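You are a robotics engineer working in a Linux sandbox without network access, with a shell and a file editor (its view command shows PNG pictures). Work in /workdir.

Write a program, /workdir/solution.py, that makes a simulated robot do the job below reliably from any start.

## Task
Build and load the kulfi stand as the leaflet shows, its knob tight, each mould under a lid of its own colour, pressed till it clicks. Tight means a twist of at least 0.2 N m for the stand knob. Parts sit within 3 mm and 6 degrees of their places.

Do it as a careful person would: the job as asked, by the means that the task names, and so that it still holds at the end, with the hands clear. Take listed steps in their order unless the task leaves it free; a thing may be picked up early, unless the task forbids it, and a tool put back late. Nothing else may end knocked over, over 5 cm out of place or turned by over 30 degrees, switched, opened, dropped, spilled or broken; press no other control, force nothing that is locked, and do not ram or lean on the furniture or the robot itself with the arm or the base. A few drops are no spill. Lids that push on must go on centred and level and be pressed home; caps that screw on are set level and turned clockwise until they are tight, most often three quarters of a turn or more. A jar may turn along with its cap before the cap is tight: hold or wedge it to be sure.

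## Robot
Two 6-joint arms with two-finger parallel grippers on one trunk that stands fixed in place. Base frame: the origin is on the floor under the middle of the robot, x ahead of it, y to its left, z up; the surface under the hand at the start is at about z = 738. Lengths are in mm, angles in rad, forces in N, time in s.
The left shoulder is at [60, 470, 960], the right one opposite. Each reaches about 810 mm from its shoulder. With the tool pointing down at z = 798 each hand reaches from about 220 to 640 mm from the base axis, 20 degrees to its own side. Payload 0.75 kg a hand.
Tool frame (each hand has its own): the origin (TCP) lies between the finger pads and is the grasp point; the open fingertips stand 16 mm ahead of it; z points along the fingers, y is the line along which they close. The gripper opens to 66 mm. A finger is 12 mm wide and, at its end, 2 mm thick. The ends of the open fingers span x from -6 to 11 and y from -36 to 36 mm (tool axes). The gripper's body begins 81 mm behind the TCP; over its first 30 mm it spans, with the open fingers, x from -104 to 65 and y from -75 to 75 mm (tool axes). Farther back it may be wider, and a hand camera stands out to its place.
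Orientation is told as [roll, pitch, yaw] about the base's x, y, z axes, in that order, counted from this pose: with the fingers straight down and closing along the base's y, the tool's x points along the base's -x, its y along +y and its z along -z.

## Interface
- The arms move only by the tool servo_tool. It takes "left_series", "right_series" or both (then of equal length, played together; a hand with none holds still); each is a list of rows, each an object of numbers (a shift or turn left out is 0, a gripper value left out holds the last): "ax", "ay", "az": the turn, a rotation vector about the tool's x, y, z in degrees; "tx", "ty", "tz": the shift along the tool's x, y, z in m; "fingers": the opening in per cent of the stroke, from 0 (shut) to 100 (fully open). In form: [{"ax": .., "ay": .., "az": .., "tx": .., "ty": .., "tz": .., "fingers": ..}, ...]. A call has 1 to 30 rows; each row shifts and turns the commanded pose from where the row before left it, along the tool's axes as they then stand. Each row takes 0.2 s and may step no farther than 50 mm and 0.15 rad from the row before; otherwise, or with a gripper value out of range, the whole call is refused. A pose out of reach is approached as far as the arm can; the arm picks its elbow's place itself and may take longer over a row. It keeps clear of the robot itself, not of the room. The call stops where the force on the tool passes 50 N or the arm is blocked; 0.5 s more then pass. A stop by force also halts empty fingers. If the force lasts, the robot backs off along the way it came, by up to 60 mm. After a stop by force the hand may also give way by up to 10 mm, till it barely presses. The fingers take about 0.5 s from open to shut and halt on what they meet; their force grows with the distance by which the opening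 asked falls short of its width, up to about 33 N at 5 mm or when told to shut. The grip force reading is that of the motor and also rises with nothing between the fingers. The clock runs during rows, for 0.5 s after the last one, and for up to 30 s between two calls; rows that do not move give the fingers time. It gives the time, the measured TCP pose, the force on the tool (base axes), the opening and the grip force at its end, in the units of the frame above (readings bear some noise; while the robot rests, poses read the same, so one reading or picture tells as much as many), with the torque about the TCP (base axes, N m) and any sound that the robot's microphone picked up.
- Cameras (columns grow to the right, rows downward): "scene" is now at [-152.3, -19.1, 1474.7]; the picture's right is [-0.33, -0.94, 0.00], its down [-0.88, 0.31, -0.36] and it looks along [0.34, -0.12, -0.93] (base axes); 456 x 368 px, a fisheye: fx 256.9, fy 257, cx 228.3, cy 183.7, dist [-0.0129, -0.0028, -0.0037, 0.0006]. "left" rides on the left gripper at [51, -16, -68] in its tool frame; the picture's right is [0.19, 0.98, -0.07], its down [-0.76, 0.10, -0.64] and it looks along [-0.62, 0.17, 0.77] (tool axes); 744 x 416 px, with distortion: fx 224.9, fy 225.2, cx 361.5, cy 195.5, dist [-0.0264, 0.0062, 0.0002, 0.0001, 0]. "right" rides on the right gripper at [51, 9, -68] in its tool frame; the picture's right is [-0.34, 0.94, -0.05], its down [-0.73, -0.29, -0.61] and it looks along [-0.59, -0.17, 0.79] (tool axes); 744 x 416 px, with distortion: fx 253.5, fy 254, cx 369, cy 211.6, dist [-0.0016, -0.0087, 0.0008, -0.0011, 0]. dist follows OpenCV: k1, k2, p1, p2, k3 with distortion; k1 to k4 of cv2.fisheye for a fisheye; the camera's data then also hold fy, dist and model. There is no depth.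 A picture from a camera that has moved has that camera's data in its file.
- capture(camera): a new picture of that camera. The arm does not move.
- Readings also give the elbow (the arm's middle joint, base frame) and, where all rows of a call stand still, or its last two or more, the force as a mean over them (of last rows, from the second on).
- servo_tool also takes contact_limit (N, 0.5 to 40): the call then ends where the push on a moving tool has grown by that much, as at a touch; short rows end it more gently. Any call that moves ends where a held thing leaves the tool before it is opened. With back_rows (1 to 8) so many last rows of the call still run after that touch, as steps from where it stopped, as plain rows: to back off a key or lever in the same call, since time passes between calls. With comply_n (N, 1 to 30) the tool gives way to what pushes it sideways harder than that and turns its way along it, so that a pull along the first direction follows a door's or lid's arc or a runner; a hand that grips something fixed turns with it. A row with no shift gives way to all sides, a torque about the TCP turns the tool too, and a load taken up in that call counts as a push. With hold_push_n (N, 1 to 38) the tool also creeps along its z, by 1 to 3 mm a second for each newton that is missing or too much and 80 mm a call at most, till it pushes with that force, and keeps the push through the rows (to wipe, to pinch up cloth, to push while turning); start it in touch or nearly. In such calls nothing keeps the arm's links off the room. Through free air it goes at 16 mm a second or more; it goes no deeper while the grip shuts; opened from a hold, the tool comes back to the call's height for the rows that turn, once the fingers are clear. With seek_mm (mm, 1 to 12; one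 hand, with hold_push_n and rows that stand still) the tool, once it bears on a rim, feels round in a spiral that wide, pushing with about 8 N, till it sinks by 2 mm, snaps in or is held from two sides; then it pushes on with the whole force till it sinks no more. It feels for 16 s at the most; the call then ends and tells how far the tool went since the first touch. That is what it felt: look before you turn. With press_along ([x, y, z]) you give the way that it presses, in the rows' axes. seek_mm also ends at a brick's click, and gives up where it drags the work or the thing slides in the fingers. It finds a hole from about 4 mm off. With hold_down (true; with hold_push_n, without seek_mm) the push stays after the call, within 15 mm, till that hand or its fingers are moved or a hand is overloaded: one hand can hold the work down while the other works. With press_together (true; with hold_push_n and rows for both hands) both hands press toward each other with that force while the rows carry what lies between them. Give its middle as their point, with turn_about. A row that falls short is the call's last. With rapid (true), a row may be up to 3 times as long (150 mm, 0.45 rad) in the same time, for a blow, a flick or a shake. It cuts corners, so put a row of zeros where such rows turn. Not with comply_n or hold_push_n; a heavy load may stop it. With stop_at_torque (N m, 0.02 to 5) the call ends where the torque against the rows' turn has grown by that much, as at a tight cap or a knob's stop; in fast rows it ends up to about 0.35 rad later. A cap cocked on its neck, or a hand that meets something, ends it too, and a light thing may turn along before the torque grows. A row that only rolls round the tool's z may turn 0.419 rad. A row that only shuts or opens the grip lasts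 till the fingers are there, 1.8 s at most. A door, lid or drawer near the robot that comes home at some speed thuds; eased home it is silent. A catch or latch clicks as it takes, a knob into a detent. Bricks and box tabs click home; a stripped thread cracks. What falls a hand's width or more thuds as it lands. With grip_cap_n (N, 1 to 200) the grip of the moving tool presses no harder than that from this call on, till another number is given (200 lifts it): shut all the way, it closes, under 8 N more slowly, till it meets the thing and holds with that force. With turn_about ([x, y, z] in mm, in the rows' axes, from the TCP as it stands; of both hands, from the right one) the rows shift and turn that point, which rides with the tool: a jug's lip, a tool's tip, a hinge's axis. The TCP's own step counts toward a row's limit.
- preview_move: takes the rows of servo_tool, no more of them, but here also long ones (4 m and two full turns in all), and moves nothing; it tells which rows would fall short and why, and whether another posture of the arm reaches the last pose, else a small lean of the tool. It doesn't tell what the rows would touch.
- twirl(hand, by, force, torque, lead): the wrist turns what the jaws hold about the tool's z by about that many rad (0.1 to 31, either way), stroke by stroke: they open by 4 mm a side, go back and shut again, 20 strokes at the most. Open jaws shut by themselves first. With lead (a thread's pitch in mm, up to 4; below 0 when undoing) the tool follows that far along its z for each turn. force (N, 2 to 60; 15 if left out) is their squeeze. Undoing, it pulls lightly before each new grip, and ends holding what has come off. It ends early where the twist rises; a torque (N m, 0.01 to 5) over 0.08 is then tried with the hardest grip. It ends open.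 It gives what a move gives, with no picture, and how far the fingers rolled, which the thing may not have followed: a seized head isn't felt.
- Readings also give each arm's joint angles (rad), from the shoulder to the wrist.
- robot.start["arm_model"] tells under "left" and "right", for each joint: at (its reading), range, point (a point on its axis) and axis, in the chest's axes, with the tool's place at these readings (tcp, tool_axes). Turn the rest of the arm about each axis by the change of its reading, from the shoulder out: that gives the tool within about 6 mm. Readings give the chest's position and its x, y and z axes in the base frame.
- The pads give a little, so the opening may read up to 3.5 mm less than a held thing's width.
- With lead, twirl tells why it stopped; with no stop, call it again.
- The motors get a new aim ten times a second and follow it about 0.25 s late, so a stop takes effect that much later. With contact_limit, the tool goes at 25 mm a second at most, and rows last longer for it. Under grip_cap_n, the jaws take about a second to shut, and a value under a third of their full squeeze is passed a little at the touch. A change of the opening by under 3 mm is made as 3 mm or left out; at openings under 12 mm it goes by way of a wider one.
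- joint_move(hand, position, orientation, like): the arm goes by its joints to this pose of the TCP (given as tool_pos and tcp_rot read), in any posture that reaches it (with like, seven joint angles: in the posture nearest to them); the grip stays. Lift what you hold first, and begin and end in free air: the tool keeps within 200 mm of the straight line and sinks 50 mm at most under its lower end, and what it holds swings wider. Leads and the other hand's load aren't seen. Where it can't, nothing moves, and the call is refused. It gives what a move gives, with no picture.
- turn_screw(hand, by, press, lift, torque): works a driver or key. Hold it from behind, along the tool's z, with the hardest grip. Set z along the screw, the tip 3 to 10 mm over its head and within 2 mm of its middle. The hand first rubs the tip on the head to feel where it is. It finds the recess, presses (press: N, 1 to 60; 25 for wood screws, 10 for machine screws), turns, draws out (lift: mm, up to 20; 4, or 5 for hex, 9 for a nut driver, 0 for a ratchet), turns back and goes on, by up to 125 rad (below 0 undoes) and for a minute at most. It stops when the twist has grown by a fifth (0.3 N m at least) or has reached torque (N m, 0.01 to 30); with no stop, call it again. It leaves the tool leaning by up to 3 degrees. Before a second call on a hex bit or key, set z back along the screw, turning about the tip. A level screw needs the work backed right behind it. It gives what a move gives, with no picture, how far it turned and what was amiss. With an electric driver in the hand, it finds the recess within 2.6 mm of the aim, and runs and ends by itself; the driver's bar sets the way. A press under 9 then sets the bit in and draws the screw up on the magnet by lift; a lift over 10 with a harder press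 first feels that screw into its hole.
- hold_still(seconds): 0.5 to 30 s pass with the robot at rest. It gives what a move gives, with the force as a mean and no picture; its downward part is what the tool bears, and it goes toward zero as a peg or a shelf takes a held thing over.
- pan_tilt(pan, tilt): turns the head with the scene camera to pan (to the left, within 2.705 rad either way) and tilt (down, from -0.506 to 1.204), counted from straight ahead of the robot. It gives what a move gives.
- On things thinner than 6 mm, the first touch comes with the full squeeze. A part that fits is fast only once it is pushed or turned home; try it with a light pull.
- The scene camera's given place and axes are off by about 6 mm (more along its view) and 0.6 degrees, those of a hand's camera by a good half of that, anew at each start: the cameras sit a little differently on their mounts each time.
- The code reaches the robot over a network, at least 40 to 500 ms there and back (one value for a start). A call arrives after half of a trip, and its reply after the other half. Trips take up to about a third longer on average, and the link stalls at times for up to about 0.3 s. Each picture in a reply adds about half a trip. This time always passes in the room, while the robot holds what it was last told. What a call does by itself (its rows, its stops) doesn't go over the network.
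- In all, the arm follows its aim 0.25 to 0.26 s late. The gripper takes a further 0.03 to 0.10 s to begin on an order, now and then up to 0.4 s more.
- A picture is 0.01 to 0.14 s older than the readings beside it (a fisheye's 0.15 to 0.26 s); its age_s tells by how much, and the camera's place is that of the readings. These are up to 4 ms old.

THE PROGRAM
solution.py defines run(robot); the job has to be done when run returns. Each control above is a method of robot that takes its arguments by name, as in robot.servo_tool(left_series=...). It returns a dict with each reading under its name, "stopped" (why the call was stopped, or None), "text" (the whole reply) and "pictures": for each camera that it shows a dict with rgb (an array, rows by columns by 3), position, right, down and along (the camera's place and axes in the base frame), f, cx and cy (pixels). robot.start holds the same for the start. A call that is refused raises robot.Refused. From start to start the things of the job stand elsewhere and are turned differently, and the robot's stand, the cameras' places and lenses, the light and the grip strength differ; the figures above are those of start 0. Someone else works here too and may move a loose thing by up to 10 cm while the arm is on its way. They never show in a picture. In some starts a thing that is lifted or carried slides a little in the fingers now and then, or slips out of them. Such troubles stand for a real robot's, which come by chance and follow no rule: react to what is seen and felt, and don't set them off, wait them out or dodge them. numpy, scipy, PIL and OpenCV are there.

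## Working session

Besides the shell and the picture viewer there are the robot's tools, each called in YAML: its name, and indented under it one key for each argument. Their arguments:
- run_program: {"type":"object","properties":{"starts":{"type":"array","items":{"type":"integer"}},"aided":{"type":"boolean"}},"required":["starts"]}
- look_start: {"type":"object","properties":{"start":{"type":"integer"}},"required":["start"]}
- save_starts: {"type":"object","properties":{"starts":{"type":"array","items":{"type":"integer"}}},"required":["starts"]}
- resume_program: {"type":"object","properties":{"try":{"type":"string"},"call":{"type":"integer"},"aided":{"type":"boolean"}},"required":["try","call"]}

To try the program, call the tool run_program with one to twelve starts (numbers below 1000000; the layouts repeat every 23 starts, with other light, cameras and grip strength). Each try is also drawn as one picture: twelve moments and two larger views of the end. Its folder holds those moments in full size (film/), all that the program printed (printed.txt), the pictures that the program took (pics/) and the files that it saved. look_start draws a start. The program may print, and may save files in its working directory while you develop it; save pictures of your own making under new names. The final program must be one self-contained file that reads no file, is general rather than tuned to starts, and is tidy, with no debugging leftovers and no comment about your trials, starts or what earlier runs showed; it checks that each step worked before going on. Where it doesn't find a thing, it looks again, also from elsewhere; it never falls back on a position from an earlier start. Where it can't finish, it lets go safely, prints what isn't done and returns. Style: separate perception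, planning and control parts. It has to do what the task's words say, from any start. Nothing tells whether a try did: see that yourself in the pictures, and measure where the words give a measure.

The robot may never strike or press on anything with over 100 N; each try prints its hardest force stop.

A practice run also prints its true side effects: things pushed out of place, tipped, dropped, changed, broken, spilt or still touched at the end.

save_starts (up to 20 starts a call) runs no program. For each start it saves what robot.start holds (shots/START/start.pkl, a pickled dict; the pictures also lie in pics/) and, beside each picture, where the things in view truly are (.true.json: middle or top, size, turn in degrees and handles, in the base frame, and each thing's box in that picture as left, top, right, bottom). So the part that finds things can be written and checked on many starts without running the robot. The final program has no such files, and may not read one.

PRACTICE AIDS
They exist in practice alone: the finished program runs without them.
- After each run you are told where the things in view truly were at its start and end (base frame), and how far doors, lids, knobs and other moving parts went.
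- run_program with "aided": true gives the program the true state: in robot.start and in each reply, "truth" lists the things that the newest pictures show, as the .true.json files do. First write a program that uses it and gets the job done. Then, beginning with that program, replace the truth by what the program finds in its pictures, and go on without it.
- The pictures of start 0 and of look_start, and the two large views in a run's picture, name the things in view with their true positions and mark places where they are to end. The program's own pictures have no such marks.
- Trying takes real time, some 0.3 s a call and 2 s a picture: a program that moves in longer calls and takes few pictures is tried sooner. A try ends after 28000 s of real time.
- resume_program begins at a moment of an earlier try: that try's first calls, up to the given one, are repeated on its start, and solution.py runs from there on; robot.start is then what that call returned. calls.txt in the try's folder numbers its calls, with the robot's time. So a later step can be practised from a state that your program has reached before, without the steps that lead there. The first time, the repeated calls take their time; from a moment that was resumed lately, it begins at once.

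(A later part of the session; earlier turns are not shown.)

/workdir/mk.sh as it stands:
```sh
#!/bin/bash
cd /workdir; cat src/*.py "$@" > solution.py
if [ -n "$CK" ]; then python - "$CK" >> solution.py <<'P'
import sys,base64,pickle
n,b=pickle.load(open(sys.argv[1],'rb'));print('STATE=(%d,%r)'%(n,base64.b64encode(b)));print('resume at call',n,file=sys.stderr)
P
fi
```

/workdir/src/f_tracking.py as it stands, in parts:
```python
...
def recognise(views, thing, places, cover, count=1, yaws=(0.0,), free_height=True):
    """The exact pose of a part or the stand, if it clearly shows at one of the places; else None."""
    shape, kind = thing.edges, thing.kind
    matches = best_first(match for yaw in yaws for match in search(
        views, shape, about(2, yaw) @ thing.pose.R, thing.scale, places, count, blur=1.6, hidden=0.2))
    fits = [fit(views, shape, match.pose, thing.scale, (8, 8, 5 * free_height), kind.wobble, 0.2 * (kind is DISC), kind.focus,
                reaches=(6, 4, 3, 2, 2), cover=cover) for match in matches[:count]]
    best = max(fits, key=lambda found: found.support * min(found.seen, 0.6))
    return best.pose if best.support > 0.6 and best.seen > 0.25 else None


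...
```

```bash
cd /workdir && cat src/b_vision.py
```

```text
# ----------------------------------------------------------------------------------------------
# Perception: pictures, outlines of round parts and how to fit them
# ----------------------------------------------------------------------------------------------

COLOURS = ("yellow", "pink", "green")

# Mixes of red, green and blue that are high inside an outline and low outside of it.
CHANNELS = {
    "yellow": (0.45, 0.45, -0.9),
    "pink": (0.9, -1.35, 0.45),
    "green": (-1.1, 1.4, -0.3),
    "yellow fill": (0.2, 0.4, 1.0),
    "pink fill": (0.1, 0.8, 0.3),
    "green fill": (0.6, 0.3, 0.1),
    "light": (0.33, 0.34, 0.33),
    "dark": (-0.33, -0.34, -0.33),
}


def sample(image, pixels, outside=0.0):
    """Values of an image at pixels of any shape, interpolated."""
    flat = pixels.reshape(-1, 2).astype(np.float32)
    count = len(flat)
    grid = np.pad(flat, ((0, -count % 256), (0, 0))).reshape(-1, 256, 2)
    values = cv2.remap(image, grid, None, cv2.INTER_LINEAR, borderValue=(outside,) * 4)
    return values.reshape((-1,) + image.shape[2:])[:count].reshape(pixels.shape[:-1] + image.shape[2:])


class View:
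    """A picture with its lens, its pose and the mask of pixels that nothing known hides."""

    def __init__(self, picture):
        self.rgb = picture["rgb"].astype(np.float32)
        left, _, right = np.linalg.svd(np.column_stack([picture[k] for k in ("right", "down", "along")]))
        self.pose = Pose(np.array(picture["position"], float), left @ right)
        self.focal = np.array([picture["f"], picture.get("fy", picture["f"])])
        self.centre = np.array([picture["cx"], picture["cy"]]) - 0.5
        self.distortion = np.array(picture.get("dist", np.zeros(5)), float)
        self.fisheye = picture.get("model") == "fisheye"
        self.clear = np.pad(np.ones(np.subtract(self.rgb.shape[:2], 6), np.float32), 3)
        self.model = self.state = None      # what carries the camera, and how that stood
        self.masks = {}
        self.gradients = {}

    def project(self, points):
        return self.pixels(self.pose.local(points))

    def pixels(self, local):
        """Pixels of points that are given in the camera's own frame."""
        x, y, z = np.moveaxis(local, -1, 0)
        if self.fisheye:
            radius = np.hypot(x, y) + 1e-9
            angle = np.arctan2(radius, z)
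            gain = angle * np.polyval([*self.distortion[::-1], 1], angle**2) / radius
            return local[..., :2] * gain[..., None] * self.focal + self.centre
        x, y = x / np.maximum(z, 0.1), y / np.maximum(z, 0.1)
        k1, k2, p1, p2, k3 = self.distortion
        square = np.minimum(x * x + y * y, 1.3 * np.sum((self.centre / self.focal) ** 2))
        bound = square / (x * x + y * y + 1e-12)
        gain = 1 + square * (k1 + square * (k2 + square * k3)) + 2 * bound * (p1 * y + p2 * x)
        return np.stack([x * gain + p2 * square, y * gain + p1 * square], -1) * self.focal + self.centre

    def rays(self, pixels):
        lens = np.array([[self.focal[0], 0, self.centre[0]], [0, self.focal[1], self.centre[1]], [0, 0, 1]])
        undistort = cv2.fisheye.undistortPoints if self.fisheye else cv2.undistortPoints
        flat = undistort(np.array(pixels, float).reshape(-1, 1, 2), lens, self.distortion).reshape(-1, 2)
        return unit(np.column_stack([flat, np.ones(len(flat))]) @ self.pose.R.T)

    def on_plane(self, pixels, height):
        rays = self.rays(pixels)
        return self.pose.p + rays * ((height - self.pose.p[2]) / np.minimum(rays[:, 2], -1e-3))[:, None]

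    def pixel_size(self, point):
        return length(point - self.pose.p) / self.focal[0]

    def visible(self, pixels):
        return sample(self.clear, pixels) > 0.99

    def hull(self, points, grow=0):
        """Mask of the convex body with these corners, grown by some pixels."""
        outline = cv2.convexHull(np.clip(self.project(points), -5000, 5000).round().astype(np.int32))
        mask = cv2.fillConvexPoly(np.zeros(self.clear.shape, np.uint8), outline, 1)
        if grow:
            cv2.polylines(mask, [outline], True, 1, 2 * grow)
        return mask > 0

    def gradient(self, channel, blur):
        if (channel, blur) not in self.gradients:
            if channel in self.masks:
                image = self.masks[channel].astype(np.float32) * 20
            elif channel == "any":
                image = self.rgb @ np.float32([[0.33, 1.2, 0.5], [0.34, -1.2, 0.5], [0.33, 0, -1.0]])
            else:
                image = (self.rgb @ np.float32(CHANNELS[channel]))[..., None]
            image = cv2.GaussianBlur(image, (0, 0), blur)
            self.gradients[channel, blur] = [
                np.atleast_3d(cv2.Sobel(image, cv2.CV_32F, 1 - k, k, scale=1 / 8)) for k in (0, 1)]
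        return self.gradients[channel, blur]

    def edge_strength(self, pixels, normals, channels, blur):
        """Fall per pixel along each point's outward normal; pixels is [point, trial, 2]."""
        strength = np.zeros(pixels.shape[:2], np.float32)
        for channel in set(channels):
            chosen = channels == channel
            slopes = self.gradient(channel, blur)
            fall = -sum(sample(slopes[k], pixels[chosen]) * normals[chosen, k, None, None] for k in (0, 1))
            strength[chosen] = length(fall) if channel == "any" else fall[..., 0]
        return strength


class Ring(namedtuple("Ring", "radius z channel side slope middle count", defaults=(0, 0.0, (0.0, 0.0), 32))):
    """A circle round a part's axis. Seen from above, side 1 keeps its near arc and -1 its far arc."""

    def trace(self, eye):
        outward = heading((np.arange(self.count) + 0.5) * 2 * np.pi / self.count)
        points = outward * self.radius + [*self.middle, self.z]
        facing = np.sum((outward - self.slope * UP) * (eye - points), axis=1)
        keep = facing * self.side * (eye[2] - self.z) >= 0
        return points[keep], np.cross(UP, outward[keep]), outward[keep]


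class Flank(namedtuple("Flank", "low_radius low high_radius high channel count", defaults=(5,))):
    """The two straight sides that a cone or cylinder shows to the eye."""

    def trace(self, eye):
        slope = (self.high_radius - self.low_radius) / (self.high - self.low)
        ratio = (self.low_radius + slope * (eye[2] - self.low)) / max(length(eye[:2]), 1e-6)
        count = self.count if abs(ratio) < 0.9 else 0
        sides = bearing(eye) + np.arccos(np.clip(ratio, -1, 1)) * np.repeat([-1, 1], count)
        rise = np.tile((np.arange(count) + 0.5) / self.count * (self.high - self.low), 2)[:, None]
        outward = heading(sides)
        return outward * (self.low_radius + slope * rise) + UP * (self.low + rise), UP + slope * outward, outward


class Line(namedtuple("Line", "start end outward channel count", defaults=(8,))):
    """A straight edge."""

    def trace(self, eye):
        along = np.subtract(self.end, self.start)
        points = self.start + along * ((np.arange(self.count) + 0.5) / self.count)[:, None]
        return points, np.tile(unit(along), (self.count, 1)), np.tile(self.outward, (self.count, 1))


Outline = namedtuple("Outline", "points normals channels exposed")
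Match = namedtuple("Match", "score pose")
Fit = namedtuple("Fit", "pose support seen")
SIZE_DOUBT = 0.004


def outline(view, shape, pose, scale, cover=()):
    """A shape's edge points in its own frame, their outward normals in the picture, and which of
    them are not hidden by the parts in cover."""
    traces = [edge.trace(pose.local(view.pose.p) / scale) for edge in shape]
    points, along, outward = (np.concatenate(column) for column in zip(*traces))
    points = points * scale
    pixels = view.project(pose.at(points))
    normals = unit(view.project(pose.at(points + 0.1 * along)) - pixels)[:, ::-1] * [1, -1]
    normals *= np.sign(np.sum(normals * (view.project(pose.at(points + 0.1 * outward)) - pixels), 1))[:, None]
    exposed = np.ones(len(points), bool)
    for part in cover:
        exposed &= ~part.hides(pose.at(points), view.pose.p)
    return Outline(points, normals, np.repeat([edge.channel for edge in shape], [len(t[0]) for t in traces]), exposed)


def match_scores(view, shape, pose, scale, shifts, blur=1.4, hidden=0.3, cover=()):
    """How well the outline lies on edges (up to 1) for each shift of the pose."""
    model = outline(view, shape, pose, scale, cover)
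    pixels = view.project(pose.at(model.points)[:, None] + shifts)
    strength = np.tanh(view.edge_strength(pixels, model.normals, model.channels, blur) * blur / 7)
    return np.where(view.visible(pixels) & model.exposed[:, None], strength, hidden).mean(axis=0)


def level_grid(radius, step):
    ticks = step * np.arange(-int(radius / step), int(radius / step) + 1)
    grid = np.stack(np.meshgrid(ticks, ticks, 0.0), -1).reshape(-1, 3)
    return grid[length(grid) <= radius]


def search(views, shape, axes, scale, places, count=1, **matching):
    """The places, among the given ones, where a shape matches some pictures best."""
    scores = np.zeros(len(places))
    for view in views:
        cells = np.round(level(places - places.mean(axis=0)) / (0.2 * length(places.mean(axis=0) - view.pose.p)))
        cells = cells @ [1, 1000, 0]
        for inside in cells == np.unique(cells)[:, None]:
            middle = places[inside].mean(axis=0)
            scores[inside] += match_scores(view, shape, Pose(middle, axes), scale, places[inside] - middle, **matching)
    found = []
    for _ in range(count):
        best = scores.argmax()
        found.append(Match(scores[best] / len(views), Pose(places[best], axes)))
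        scores[length(places - places[best]) < 30] = -1
    return found


def best_first(matches):
    return sorted(matches, key=lambda match: -match.score)


def nearest_edges(view, model, pixels, reach, floor):
    """For each outline point, the offset along its normal to the best edge, and whether it has one."""
    offsets = np.arange(-reach - 0.5, reach + 0.6, 0.5)
    trials = pixels[:, None] + model.normals[:, None] * offsets[:, None]
    strength = view.edge_strength(trials, model.normals, model.channels, 0.7) * view.visible(trials)
    before, middle, after = strength[:, :-2], strength[:, 1:-1], strength[:, 2:]
    peaks = (middle > before) & (middle >= after) & (middle > floor) & (before * after != 0)
    best = np.argmax(peaks * middle / (1 + (offsets[1:-1] / reach) ** 2), axis=1)
    before, middle, after, found = (a[np.arange(len(best)), best] for a in (before, middle, after, peaks))
    between = 0.25 * (after - before) / np.maximum(2 * middle - before - after, 1e-6)
    return np.where(found, offsets[best + 1] + between, 0.0), found & model.exposed


def edge_slopes(view, points, normals, centre):
    """How far edge points move along their normals as their body shifts, turns or grows about a centre."""
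    moved = view.project(points[:, None] + 0.01 * np.eye(3)) - view.project(points)[:, None]
    by_shift = np.einsum("nkc,nc->nk", moved, normals) / 0.01
    arms = points - centre
    return np.column_stack([by_shift, np.cross(arms, by_shift), np.sum(arms * by_shift, axis=1)])


def fit(views, shape, pose, scale, shift=(30, 30, 30), tilt=0.0, spin=0.0, pivot=0.0, floor=1.5,
        reaches=(4, 3, 2, 2), cover=()):
    """Moves a shape onto the edges in some pictures.

    shift, tilt and spin say how far it may be off; it turns about its axis' point at height pivot.
    support is the share of the visible outline that lies on edges, seen the share that is visible.
    """
    prior = np.diag(1 / np.square(np.maximum([*shift, tilt, tilt, spin, SIZE_DOUBT], 1e-6)))
    total = np.zeros(7)
    for reach in reaches:
        centre = pose.at(pivot * scale * UP)
        rows = []
        for view in views:
            model = outline(view, shape, pose, scale * (1 + total[6]), cover)
            points = pose.at(model.points - total[6] * pivot * scale * UP)
            pixels = view.project(points)
            rows.append((edge_slopes(view, points, model.normals, centre), view.visible(pixels) & model.exposed,
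                         *nearest_edges(view, model, pixels, reach, floor)))
        slopes, visible, offsets, found = (np.concatenate(column) for column in zip(*rows))
        errors = np.zeros(len(offsets))
        for spread in (reach, reach / 2, reach / 4, reach / 4):
            weighted = slopes.T * (found / (1 + (errors / spread) ** 2) / 0.5**2)
            step = np.linalg.solve(weighted @ slopes + prior, weighted @ offsets - prior @ total)
            errors = offsets - slopes @ step
        total += step
        rotation = turn(step[3:6])
        pose = Pose(centre + step[:3] + rotation @ (pose.p - centre), rotation @ pose.R)
    return Fit(pose, np.sum(found & visible & (abs(errors) < 0.9)) / max(visible.sum(), 1), visible.mean())
```

```bash
cd /workdir && cat src/d_survey.py src/e_leaflet.py
```

```text
# ----------------------------------------------------------------------------------------------
# Perception: the survey, which places the parts and finds the errors of arms and cameras
# ----------------------------------------------------------------------------------------------

OPEN = 66.0

# Sections of a finger in the tool frame: z, the span in x, the span in y beyond the opening.
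FINGER = [(16, (-2, 7), (0, 3)), (8, (-5, 10), (0, 6)), (0, (-8, 12), (1, 9)), (-16, (-13, 15), (3, 16)),
          (-36, (-20, 20), (5, 24)), (-58, (-22, 25), (5, 30))]


def finger_points(gap, side):
    return np.array([(x, side * (gap / 2 + y), z) for z, xs, ys in FINGER for x in xs for y in ys], float)


def finger_edges(gap):
    edges = []
    for side in (-1, 1):
        for ends, outward in (([(-2.3, 0.2, 14), (-19.9, 4.95, -36)], (-1, -side, 0)),
                              ([(0, 0, 16.3), (5, 0, 16.3)], (0, -side, 1)),
                              ([(8.7, 3.2, 14), (14.9, 15.6, -16)], (1, 0, 0))):
            edges.append(Line(*np.add(ends, [0, gap / 2, 0]) * [1, side, 1], outward, "dark"))
    return edges


def read_pose(reading, hand):
    axes = Rotation.from_euler("xyz", reading[f"{hand}_tcp_rot"]).as_matrix() @ TOOL_DOWN
    return Pose(np.array(reading[f"{hand}_tool_pos"], float), axes)


class ArmModel(Kinematics):
    """Where an arm's tool and camera truly are when its joints read q."""

    # Likely size of its errors: joint offsets, shift of the shoulder, shift and turn of the camera.
    DOUBTS = np.repeat([0.012, 0.035, 7.0, 0.3, 0.006], 3)

    def __init__(self, start, hand):
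        super().__init__(start["arm_model"][hand], np.array(start["chest position"]))
        self.given_mount = read_pose(start, hand).inverse() @ View(start["pictures"][hand]).pose
        self.mount_shift = np.zeros(3)
        self.errors = np.zeros(len(self.DOUBTS))

    def tool(self, q):
        return self.forward(q + self.errors[:6]).moved(self.errors[6:9])

    def angles(self, pose):
        return self.inverse(pose.moved(-self.errors[6:9])) - self.errors[:6]

    def mount(self):
        return Pose(self.errors[9:12], turn(self.errors[12:])) @ self.given_mount.moved(self.mount_shift)

    def camera(self, q):
        return self.tool(q) @ self.mount()

    def view(self, picture, gap):
        """A picture of this hand's camera, in its true pose and with the fingers blanked out."""
        view = View(picture)
        view.model, view.state = self, self.inverse(view.pose @ self.given_mount.inverse())
        view.pose = self.mount()
        for side in (-1, 1):
            view.clear[view.hull(finger_points(gap, side), 2)] = 0
        view.pose = self.camera(view.state)
        return view

    def find_mount(self, pictures, read_poses):
        """Places the camera on the hand by where the open fingers show in its pictures."""
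        views = [View(picture) for picture in pictures]
        mounts = [pose.inverse() @ view.pose for pose, view in zip(read_poses, views)]
        self.given_mount = Pose(np.median([mount.p for mount in mounts], axis=0),
                                Rotation.from_matrix([mount.R for mount in mounts]).mean().as_matrix())
        for view in views:
            view.pose = self.given_mount
        edges, origin = finger_edges(OPEN), upright(np.zeros(3))
        shifts = np.concatenate([level_grid(15, 1.0) + z * UP for z in range(-16, 17, 2)])
        best = sum(match_scores(view, edges, origin, 1, shifts, blur=3) for view in views).argmax()
        self.mount_shift = -fit(views, edges, origin.moved(shifts[best]), 1, floor=4, reaches=(8, 5, 3, 2)).pose.p


class HeadModel:
    """Where the scene camera truly is."""

    DOUBTS = np.repeat([7.0, 0.01], 3)

    def __init__(self):
        self.errors = np.zeros(len(self.DOUBTS))

    def camera(self, given):
        return Pose(given.p + self.errors[:3], turn(self.errors[3:]) @ given.R)

    def view(self, picture):
        view = View(picture)
        view.model, view.state = self, view.pose
        view.pose = self.camera(view.state)
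        return view


Sighting = namedtuple("Sighting", "view part points normals pixels")


def in_view(view, part, farthest=480.0):
    local = view.pose.local(part.at(part.kind.focus))
    return length(local) < farthest and local[2] > 0 and np.all(abs(view.pixels(local) / view.centre - 1) < 1.1)


def align(view, parts):
    """Shifts and turns a view's pose till the parts in it match best as a group."""
    shifts = level_grid(75, 3.5)
    turned = [Pose(view.pose.p, about(2, yaw) @ view.pose.R) for yaw in np.array([-5, -2.5, 0, 2.5, 5]) * DEG]
    matches = []
    for view.pose in turned:
        scores = sum(match_scores(view, part.edges, part.pose, part.scale, shifts, blur=2.5, hidden=0.2)
                     * {"disc": 5, "base": 2}.get(part.kind.name, 1) for part in parts)
        matches.append(Match(scores.max(), view.pose.moved(-shifts[scores.argmax()])))
    view.pose = best_first(matches)[0].pose


def sight(view, parts, radius):
    """The edges of those parts that show clearly within a radius of where they should be."""
    for part in parts:
        step = view.pixel_size(part.pose.p)
        guess = search([view], part.edges, part.pose.R, part.scale, part.pose.p + level_grid(radius, step))[0].pose
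        found = fit([view], part.edges, guess, part.scale, (8, 8, 8), 0.1 if part.kind is LID else 0.03,
                    0.1 * (part.kind is DISC), part.kind.focus, reaches=(3 + 4 / max(step, 1), 4, 3, 2))
        if found.support > 0.6 and found.seen > 0.5:
            model = outline(view, part.edges, found.pose, part.scale)
            pixels = view.project(found.pose.at(model.points))
            offsets, good = nearest_edges(view, model, pixels, 1.5, 1.5)
            yield Sighting(view, part, model.points[good] / part.scale, model.normals[good],
                           (pixels + model.normals * offsets[:, None])[good])


def camera_slopes(view):
    """Shift and turn of a view's camera by each error of its model."""
    model, errors = view.model, view.model.errors
    columns = []
    for model.errors in errors + 1e-6 * np.eye(len(errors)):
        pose = model.camera(view.state)
        columns.append(np.concatenate([pose.p - view.pose.p, turn_vector(pose.R @ view.pose.R.T)]) / 1e-6)
    model.errors = errors
    return np.transpose(columns)


def adjust(sightings, models, parts, rounds=4):
    """Bundle adjustment of the models' errors, the parts' poses and their common scale."""
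    sizes = [len(model.errors) for model in models] + [7] * len(parts)
    index = dict(zip(models + parts, np.split(np.arange(sum(sizes)), np.cumsum(sizes)[:-1])))
    heights = [index[part][2] for part in parts]
    together = (np.eye(len(parts)) - 1 / len(parts)) / 4.0**2
    for spread in np.geomspace(20, 0.7, rounds):
        doubts = [model.DOUBTS for model in models] + [
            [30, 30, 30, *[part.kind.wobble] * 2, 0.1 if part.kind is DISC else 1e-6, part.kind.size_doubt]
            for part in parts]
        values = [model.errors for model in models] + [
            [0, 0, 0, *np.cross(UP, part.pose.R[:, 2]), 0] for part in parts]
        weights = 1 / np.concatenate(doubts + [[0.03]]) ** 2
        system, pull = np.diag(weights), -weights * np.concatenate(values + [[0]])
        system[np.ix_(heights, heights)] += together
        pull[heights] -= together @ [part.pose.p[2] for part in parts]
        for view, group in itertools.groupby(sightings, key=lambda sighting: sighting.view):
            view.pose = view.model.camera(view.state)
            by_errors = camera_slopes(view)
            for _, part, local, normals, pixels in group:
                points = part.pose.at(local * part.scale)
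                offsets = np.sum((pixels - view.project(points)) * normals, axis=1)
                by_part = edge_slopes(view, points, normals, part.at(part.kind.focus))
                by_camera = -edge_slopes(view, points, normals, view.pose.p)[:, :6] @ by_errors
                slopes = np.hstack([by_camera, by_part, by_part[:, 6:]])
                weighted = slopes.T / (1 + (offsets / spread) ** 2) / (2.0 if view.fisheye else 1.0) ** 2
                columns = np.concatenate([index[view.model], index[part], [-1]])
                system[np.ix_(columns, columns)] += weighted @ slopes
                pull[columns] += weighted @ offsets
        step = np.linalg.solve(system, pull)
        for model in models:
            model.errors = model.errors + step[index[model]]
        for part in parts:
            focus = part.at(part.kind.focus) + step[index[part][:3]]
            axes = turn(step[index[part][3:6]]) @ part.pose.R
            part.scale *= 1 + step[-1]
            part.pose = Pose(focus - axes[:, 2] * part.kind.focus * part.scale, axes)


def calibrate(scene, views, parts):
    """Refines parts and models from the survey's pictures; returns the sightings that it rests on."""
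    models = list(dict.fromkeys(view.model for view in [scene] + views))
    overview = list(sight(scene, parts, 0))
    for rough in (True, False, False):
        sightings = list(overview)
        for view in views:
            view.pose = view.model.camera(view.state)
            shown = [part for part in parts if in_view(view, part)]
            if rough and shown:
                align(view, shown)
            sightings += sight(view, shown, 12 if rough else 6)
            if rough:
                adjust(sightings, models, parts)
        adjust(sightings, models, parts)
    return sightings


# ----------------------------------------------------------------------------------------------
# Perception: the leaflet
# ----------------------------------------------------------------------------------------------

LEAFLETS = (715.0, 0.4)     # x of their foot, and how far they lean back for each mm of height


def leaflet_dots(view, table):
    """The coloured spots on the leaflets as (colour, place), in mm to the right and up the page."""
    right, up = np.meshgrid(np.arange(-450.0, 450), np.arange(300.0))
    page = [LEAFLETS[0] + 20, 0, table] + right[..., None] * [0, -1, 0] + up[..., None] * unit(UP + [LEAFLETS[1], 0, 0])
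    image = sample(view.rgb * view.clear[..., None], view.project(page))
    dots = []
    for colour, paint in paints(image / bright_shade(image[20:130])).items():
        mask = cv2.morphologyEx((paint > 0.6).astype(np.uint8), cv2.MORPH_OPEN, np.ones((3, 3)))
        _, _, stats, middles = cv2.connectedComponentsWithStats(mask)
        dots += [(colour, np.append(middle, 0)) for middle, (_, _, width, height, _) in zip(middles, stats)
                 if 7 < min(width, height) and max(width, height) < 24]
    return dots


def read_leaflet(view, table):
    """The colours in the order of loading: clockwise in the plan view, from its upper left. None if unclear."""
    dots = leaflet_dots(view, table)
    places = np.array([place for _, place in dots])
    rings = []
    for one, other in itertools.combinations(places, 2):
        middle, radius = (one + other) / 2, length(one - other) / 2
        if 14 < radius < 30:
            corners = middle + radius * heading(wrap(bearing(one - other), 60 * DEG) + (120 - 60 * np.arange(6)) * DEG)
            distances = length(corners[:, None] - places) / radius
            rings.append((distances.min(axis=1).max(), [dots[k][0] for k in distances.argmin(axis=1)]))
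    error, order = min(rings, default=(1, []))
    return order if error < 0.3 and sorted(order) == sorted(2 * COLOURS) else None
```

```bash
cd /workdir && cat dev/dbg.py dev/e12.py dev/e14.py dev/e15.py dev/show.py dev/common.py dev/tr.py
```

```text
import pickle,time,traceback,sys
np.set_printoptions(suppress=True,linewidth=220,precision=2)
OUT=open('out.txt','w');VIEWS=[];TRUTH=[None];T0=time.time()
def log(*a): print(*a,file=OUT,flush=True)
cn=dict(yell='yellow',mang='yellow',pink='pink',rose='pink',gree='green',pist='green')
def dots(im,view,shape,pose,u,col,k=1,r=10,cover=()):
    o=outline(view,shape,pose,u,cover);px=view.project(pose.at(o.points))
    for p in px[o.exposed&view.visible(px)]: cv2.circle(im,tuple((((p+.5)*k-.5)*16).clip(-1e5,1e5).astype(int).tolist()),r,col,-1,cv2.LINE_AA,4)
class Spy:
    def __init__(s,r): s.r=r;s.start=r.start;s.Refused=r.Refused;s.n=0;s.pic=None
    def __getattr__(s,k):
        def f(**a):
            x=getattr(s.r,k)(**a);s.n+=1;SPY[0]=s
            if x.get('truth'): TRUTH[0]=x['truth']
            if k=='capture': s.pic=x['pictures'][a['camera']]
            extra=[l for l in x['text'].split('\n') if l and not l.startswith(('time','left_','right_','chest','head','left j','right j'))]
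            if extra and k!='capture': log('   #%d %s: %s'%(s.n,k,' / '.join(extra)[:400]))
            return x
        return f
SPY=[None]
_look=Arm.look
def look(s):
    v=_look(s);v.n=SPY[0].n;v.rec=dict(n=v.n,hand=s.name,pic=SPY[0].pic,gap=s.gap(),fits=[],truth=TRUTH[0]);VIEWS.append(v.rec);return v
Arm.look=look
_fit=fit
def fit(views,shape,pose,scale,*a,**k):
    f=_fit(views,shape,pose,scale,*a,**k)
    if hasattr(views[-1],'rec'):
        fr=sys._getframe(1)
        while fr.f_code.co_name[0]=='<': fr=fr.f_back
        p=fr.f_locals.get('thing') or fr.f_locals.get('part');n=(p.kind.name,p.colour) if isinstance(p,Part) else None
        log('  fit',fr.f_code.co_name,p,[v.n for v in views if hasattr(v,'n')],'sup %.2f seen %.2f'%(f.support,f.seen),'p',f.pose.p.round(1),'d',(f.pose.p-pose.p).round(1),'ax',(f.pose.R[:2,2]/DEG).round(1))
        for v in views:
            if hasattr(v,'rec'): v.rec['fits']+=[((q.kind.name,q.colour),scale,tuple(f.pose@p.pose.inverse()@q.pose),f.support) for q in p.parts] if isinstance(p,Stand) else [(n,scale,tuple(f.pose),f.support)]
    return f
_settle=Arm.settle
def settle(s,goal,point,*a,**k):
    n=SPY[0].n;r=_settle(s,goal,point,*a,**k);log('  settle #%d tries'%SPY[0].n,SPY[0].n-n,s.pose().at(point)-goal.at(point),'trim',(s.trim*1e3).round(0));return r
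Arm.settle=settle
def dump(job):
    pickle.dump((VIEWS,{a.name:{k:(tuple(v) if isinstance(v,Pose) else v) for k,v in a.model.__dict__.items()} for a in job.arms}),open('views.pkl','wb'))
def truth_of(part):
    c=[t for t in TRUTH[0] if t['name'].endswith(part.kind.name) and cn.get(t['name'][:4])==part.colour]
    return min(c,key=lambda t:length(np.array(t['centre'])-part.pose.p)) if c else None
import io,base64
STATE=None
class Pk(pickle.Pickler):
    def persistent_id(s,o):
        if isinstance(o,Spy): return 'robot'
        if isinstance(o,Kind): return o.name.upper()
        if isinstance(o,type) and globals().get(o.__name__) is o and o.__module__==__name__: return o.__name__
class Un(pickle.Unpickler):
    def persistent_load(s,k): return SPY[0] if k=='robot' else globals()[k]
def checkpoint(job,name,**extra):
    for a in job.arms: a.reading={k:v for k,v in a.reading.items() if k not in('pictures','truth')}
    b=io.BytesIO();Pk(b).dump((job,extra));pickle.dump((SPY[0].n,b.getvalue()),open('ck_%s.pkl'%name,'wb'));log('CK',name,SPY[0].n,'t=%.0f'%(time.time()-T0))
def begin(robot):
    SPY[0]=Spy(robot)
    if STATE is None: return Job(SPY[0]),{}
    SPY[0].n=STATE[0];return Un(io.BytesIO(base64.b64decode(STATE[1]))).load()
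def state(tag,arm,hold,entry):
    m=(arm.pose().at(hold.local(np.zeros(3)))-entry.p)@entry.R
    log(tag,'#%d'%SPY[0].n,m.round(1),'lag',((arm.angles()-arm.aim)*1e3).round(),'gap',arm.gap(),'M',arm.reading[arm.name+'_moment'][2],'F',arm.reading[arm.name+'_contact_force']);return m
def pecks(arm,entry,offs,stop=True,deep=7):
    foot=arm.hold.local(np.zeros(3))
    for off in offs:
        _settle(arm,entry.moved(entry.R@off)@arm.hold,foot,.5,4);m0=(arm.load_pose().p-entry.p)@entry.R
        arm.sink(m0[2]+deep);m=state('peck %s from %s'%(off[:2],m0.round(1)),arm,arm.hold,entry)
        if stop and m[2]<-2.8: return True
        arm.sink(-12)
SP=[heading(k*2.4)*.5*np.sqrt(k) for k in range(12)]
def run(robot):
    job,X=begin(robot)
    try:
        job.survey();log(job.order,job.part(TUBE).pose.p)
        checkpoint(job,'survey');job.bring_stand();base=job.part(BASE);arm=job.right;z=9
        for part in (job.part(TUBE),job.part(DISC),job.part(KNOB)):
            job.pick(arm,part,upright(base.at(79.3)))
            entry=job.aim(arm,upright(base.at(79.3)),150*(part.kind is DISC),-2.3*(part.kind is KNOB));checkpoint(job,part.kind.name,entry=entry)
            log('q',arm.goal,'lean',np.arccos(-arm.pose().R[2,2])/DEG)
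            if part.kind is KNOB: pecks(arm,entry,SP[:8],False);find_hold(arm.look(),part,arm.hold);break
            if part.kind is DISC: pecks(arm,entry,SP[:10],False)
            assert pecks(arm,entry,SP)
            seat=Pose(base.at(z),entry.R);arm.move(seat.moved(-3*UP)@arm.hold,5);state('seated',arm,arm.hold,seat);part.pose=seat;job.let_go(arm);z+=part.kind.profile[-1][1]
            job.stand.parts.append(part);v=arm.look();job.stand.pose=recognise([v],job.stand,base.pose.p+level_grid(20,2),job.parts,free_height=False);recognise([v],part,part.pose.p[None],job.others(part))
    except Exception: log(traceback.format_exc())
    dump(job)
def pecks(arm,entry,offs,stop=True,deep=7):
    foot=arm.hold.local(np.zeros(3))
    for off in offs:
        _settle(arm,entry.moved(entry.R@off)@arm.hold,foot,.5,4);m0=(arm.load_pose().p-entry.p)@entry.R
        arm.sink(m0[2]+deep);m=state('peck %s from %s'%(off[:2],m0.round(1)),arm,arm.hold,entry)
        if stop and m[2]<-2.8: return True
        arm.sink(-12)
SP=[heading(k*2.4)*.5*np.sqrt(k) for k in range(12)]
def run(robot):
    job,X=begin(robot)
    try:
        arm=job.right;part=arm.load;entry=X['entry']
        def tr(): arm.look();log([(t['centre'],t['yaw'],t['foot_top_z'][0]) for t in map(truth_of,(part,job.part(DISC),job.part(BASE))) if t])
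        arm.hold=find_hold(arm.look(),part,hold_on(part,0))
        assert pecks(arm,entry,SP,True,4.5)
        arm.move(entry.moved(-6*UP)@arm.hold,4);state('down',arm,arm.hold,entry)
        for s in range(10):
            a,g=arm.aim,arm.goal
            try: arm.roll(2.7-arm.goal[5],.25,stop_at_torque=.14)
            except Trouble as e:
                state('stop',arm,arm.hold,entry);log(arm.angles());tr();arm.aim=np.r_[a[:5],arm.aim[5]];arm.goal=np.r_[g[:5],arm.aim[5]];arm.anchor();state('anch',arm,arm.hold,entry);break
            state('turned',arm,arm.hold,entry)
            arm.grip(opening(part));arm.roll(-5.4);arm.move(arm.goal_pose().moved(-.8*UP));arm.grip(0);state('shut',arm,arm.hold,entry);tr()
        checkpoint(job,'snug',entry=entry)
        for F in (0,15):
            if F: arm.push(F);state('press',arm,arm.hold,entry)
            for d in (.02,.02,.02,.03,.05,.1):
                arm.roll(d);state('turn %.2f'%d,arm,arm.hold,entry)
            tr()
        arm.roll(arm.angles()[5]-arm.aim[5]);arm.push(-15);state('rel',arm,arm.hold,entry)
        base=job.part(BASE);part.pose=upright(base.at(68.4));job.let_go(arm);job.stand.parts.append(part);v=arm.look()
        job.stand.pose=recognise([v],job.stand,base.pose.p+level_grid(20,2),job.parts,yaws=np.arange(-30,30,3)*DEG,free_height=False);recognise([v],part,part.pose.p[None],job.others(part));job.park(arm);checkpoint(job,'built')
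    except Exception: log(traceback.format_exc())
    dump(job)
def pecks(arm,entry,offs,stop=True,deep=7):
    foot=arm.hold.local(np.zeros(3))
    for off in offs:
        _settle(arm,entry.moved(entry.R@off)@arm.hold,foot,.5,4);m0=(arm.load_pose().p-entry.p)@entry.R
        arm.sink(m0[2]+deep);m=state('peck %s from %s'%(off[:2],m0.round(1)),arm,arm.hold,entry)
        if stop and m[2]<-2.8: return True
        arm.sink(-12)
SP=[heading(k*2.4)*.5*np.sqrt(k) for k in range(12)]
def run(robot):
    job,X=begin(robot)
    try:
        arm=job.left;disc=job.part(DISC);base=job.part(BASE);u=base.scale
        def tr(*P): log('   T',[(t['centre'],t['tilt'],t['foot_top_z']) for t in map(truth_of,(*P,base)) if t])
        def after(part):
            job.stand.parts.append(part);v=arm.look();job.stand.pose=recognise([v],job.stand,base.pose.p+level_grid(20,2),job.parts,free_height=False) or job.stand.pose
            p=recognise([v],part,part.pose.p+level_grid(4,1),job.others(part));tr(part);return p
        near=lambda k,c:min((p for p in job.others(*job.stand.parts) if p.kind is k and p.colour==c),key=lambda p:length(p.pose.p-arm.model.shoulder))
        M=[]
        for i,colour in enumerate(('pink','yellow','green')):
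            part=near(MOULD,colour);log('==',part,SPY[0].n);M.append(part)
            seat=upright(level(disc.pose.at(HOLE_PLACES[-i]*u))+UP*base.at(9)[2])
            job.pick(arm,part,seat);log('lean',np.arccos(-arm.pose().R[2,2])/DEG);seat=job.aim(arm,disc,seat,46*u)
            arm.settle(seat.moved(50*UP)@arm.hold,arm.hold.local(np.zeros(3)),1);arm.move(seat.moved(-3*UP)@arm.hold,5);state('seated',arm,arm.hold,seat);part.pose=seat;arm.rest();job.let_go(arm);after(part)
        checkpoint(job,'moulds')
        for i,mould in enumerate(M):
            part=near(LID,mould.colour);log('==',part,SPY[0].n);seat=upright(mould.at(84))
            job.pick(arm,part,seat);seat=job.aim(arm,mould,seat,7.7*u,55);entry=seat.moved(7.7*u*UP);checkpoint(job,'lid%d'%i,entry=entry)
            pecks(arm,entry,[o*2 for o in SP[:10][::-1]] if i==0 else SP[:1] if i==1 else [np.array([2,0,0])],False,7);find_hold(arm.look(),part,arm.hold);tr(part,mould)
            for F in range(4,41,4):
                tx=arm.push(4);state('press %d'%F,arm,arm.hold,entry)
                if 'click' in tx: break
            find_hold(arm.look(),part,arm.hold);arm.rest();part.pose=seat;job.let_go(arm);after(part);tr(mould)
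    except Exception: log(traceback.format_exc())
    dump(job)
from common import *
def load(run):
    R,M=pickle.load(open(glob.glob(f'/workdir/runs/{run}/views.pkl')[0],'rb'));models={}
    for h,d in M.items():
        m=ArmModel.__new__(ArmModel);m.__dict__.update(d);m.given_mount=Pose(*m.given_mount);models[h]=m
    V={}
    for r in R:
        v=models[r['hand']].view(r['pic'],r['gap']);v.rec=r;V[r['n']]=v
    return V,models
def part_of(f): return Part(globals()[f[0][0].upper()],f[0][1],f[1],Pose(*f[2]))
def crop(v,p,size,draw=True,more=()):
    px=v.project(p.pose.at(p.surface()));lo=(px.min(0)-8).clip(0,[700,380]);hi=(px.max(0)+8).clip(40,[744,416]);k=size/(hi-lo).max()
    lo=lo.astype(int);hi=hi.astype(int);im=cv2.resize(v.rgb.astype(np.uint8),None,fx=k,fy=k,interpolation=cv2.INTER_CUBIC)
    if draw:
        for q in (p,*more): dots(im,v,q.edges,q.pose,q.scale,(0,255,255) if q.colour else (255,0,0),k,14)
    a,b=(lo*k).astype(int),(hi*k).astype(int);im=im[a[1]:b[1],a[0]:b[0]].copy();cv2.putText(im,str(v.rec['n']),(2,12),0,.45,(255,255,0));return im
if __name__=='__main__':
    V,M=load(sys.argv[1]);ims=[]
    for n in sys.argv[4:]:
        v=V[int(n.strip('rf'))];F=v.rec['fits']
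        if 'f' in n or not F:
            im=v.rgb.astype(np.uint8)
            if 'r' not in n:
                for f in F:
                    if f[0]: p=part_of(f);dots(im,v,p.edges,p.pose,p.scale,(0,255,255) if f[3]>.6 else (255,0,0),1,12)
            cv2.putText(im,n,(2,12),0,.45,(255,255,0));ims.append(im if 'f' in n else cv2.resize(im,None,fx=int(sys.argv[2])/744,fy=int(sys.argv[2])/744))
        else: ims.append(crop(v,part_of(max(F[::-1],key=lambda f:f[3]>.3)),int(sys.argv[2]),'r' not in n))
    save(ims,int(sys.argv[3]))
import pickle,sys,glob,time
exec(''.join(open(f).read() for f in sorted(glob.glob('/workdir/src/*.py'))))
exec(open('/workdir/dev/e6.py').read().split('def run')[0])
np.set_printoptions(suppress=True,linewidth=220,precision=2)
def dots(im,view,shape,pose,u,col,k=1,r=10):
    for p in view.project(pose.at(outline(view,shape,pose,u).points)): cv2.circle(im,tuple((((p+.5)*k-.5)*16).clip(-1e5,1e5).astype(int).tolist()),r,col,-1,cv2.LINE_AA,4)
def save(ims,cols,name='a',sc=1):
    h=max(i.shape[0] for i in ims);w=max(i.shape[1] for i in ims);M=np.zeros((-(-len(ims)//cols)*h,cols*w,3),np.uint8)
    for k,i in enumerate(ims): r,c=divmod(k,cols);M[r*h:r*h+i.shape[0],c*w:c*w+i.shape[1]]=i
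    cv2.imwrite(f'/workdir/v/{name}.png',cv2.resize(M,None,fx=sc,fy=sc,interpolation=cv2.INTER_AREA)[...,::-1])
def surveys(only=None):
    for s in only or (3,4,6,8,9,12,14,15,17,19,21,23):
        st,T,log=pickle.load(open(f'/workdir/runs/011_start{s}/log.pkl','rb'));yield s,st,true_parts(T),log
def surveyed(only=None):
    C=pickle.load(open('/workdir/dev/surv.pkl','rb'))
    for s,st,P,log in surveys(only):
        head,M,parts,X=C[s];parts=[Part(globals()[k.upper()],*a) for k,*a in parts]
        for p in P: p.pose=X.inverse()@p.pose
        yield s,head.view(log[0][1]),[M[c].view(p,66) for c,p,r in log[1:]],M,parts,P
import io
class Un(pickle.Unpickler):
    def persistent_load(s,k): return None if k=='robot' else globals()[k]
def ck(run,name): return Un(io.BytesIO(pickle.load(open(glob.glob(f'/workdir/runs/{run}*/ck_{name}.pkl')[0],'rb'))[1])).load()
import pickle,sys,glob
for r in sys.argv[2:]:
    R,M=pickle.load(open(glob.glob(f'/workdir/runs/{r}*/views.pkl')[0],'rb'));last={};print(r)
    for v in R:
        for t in v['truth'] or []:
            if any(k in t['name'] for k in sys.argv[1].split(',')):
                s=(t['centre'],t['yaw'],t['tilt'],t['foot_top_z'])
                if last.get(t['name'])!=s: print(' ',v['n'],t['name'],*s)
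                last[t['name']]=s
```

```bash
cd /workdir && sed -i 's/and best.seen > 0.25 else None/and best.seen > (0.1 if isinstance(thing, Stand) else 0.25) else None/' src/f_tracking.py && CK=runs/024_start9/ck_built.pkl ./mk.sh dev/dbg.py dev/e15.py
```

```text
resume at call 276
```

resume_program:
  try: "024_start9"
  call: 276
  aided: true

```text
start 9: the program ran to its end; ended at 1078 s after 239 calls; force stops 0; side effects: none; picture: runs/026_start9/film.png
truly, at the start (base frame, mm): kulfi stand base middle [470.0, 22.0, 786.0], turned -99.0 degrees; spacer tube middle [438.0, -325.0, 775.0], turned -62.0 degrees; mould holder disc middle [553.0, -266.0, 763.0], turned 160.0 degrees; pistachio kulfi mould middle [634.0, 346.0, 799.0], turned 69.0 degrees; mango kulfi mould middle [559.0, 287.0, 799.0], turned -170.0 degrees; rose kulfi mould middle [613.0, 208.0, 799.0], turned -102.0 degrees; pistachio kulfi mould middle [549.0, 218.0, 799.0], turned -121.0 degrees; mango kulfi mould middle [570.0, 355.0, 799.0], turned 100.0 degrees; rose kulfi mould middle [623.0, 277.0, 799.0], turned 146.0 degrees; stand knob middle [379.0, -231.0, 766.0], turned -69.0 degrees; green mould lid middle [399.0, 376.0, 761.0], turned 144.0 degrees; yellow mould lid middle [494.0, 229.0, 764.0], turned 14.0 degrees; pink mould lid middle [490.0, 287.0, 764.0], turned 22.0 degrees; green mould lid middle [496.0, 357.0, 764.0], turned -115.0 degrees; yellow mould lid middle [405.0, 180.0, 761.0], turned -25.0 degrees; pink mould lid middle [429.0, 304.0, 764.0], turned -1.0 degrees
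truly, at the end (base frame, mm): kulfi stand base middle [301.0, 35.0, 786.0], turned -110.0 degrees; mould holder disc middle [301.0, 35.0, 806.0], turned -179.0 degrees; pistachio kulfi mould middle [633.0, 346.0, 799.0], turned 69.0 degrees; rose kulfi mould middle [612.0, 209.0, 799.0], turned -102.0 degrees; pistachio kulfi mould middle [331.0, -13.0, 801.0], turned -69.0 degrees; mango kulfi mould middle [359.0, 37.0, 801.0], turned 62.0 degrees; stand knob middle [301.0, 35.0, 827.0], turned 28.0 degrees; green mould lid middle [332.0, -13.0, 851.0], turned 102.0 degrees; yellow mould lid middle [493.0, 229.0, 764.0], turned 14.0 degrees; pink mould lid middle [489.0, 288.0, 764.0], turned 22.0 degrees; yellow mould lid middle [359.0, 37.0, 851.0], turned -37.0 degrees; pink mould lid middle [330.0, 85.0, 851.0], turned -42.0 degrees; lid board middle [503.0, -258.0, 759.0], turned -86.0 degrees; mould board middle [535.0, 291.0, 764.0], turned -99.0 degrees
```

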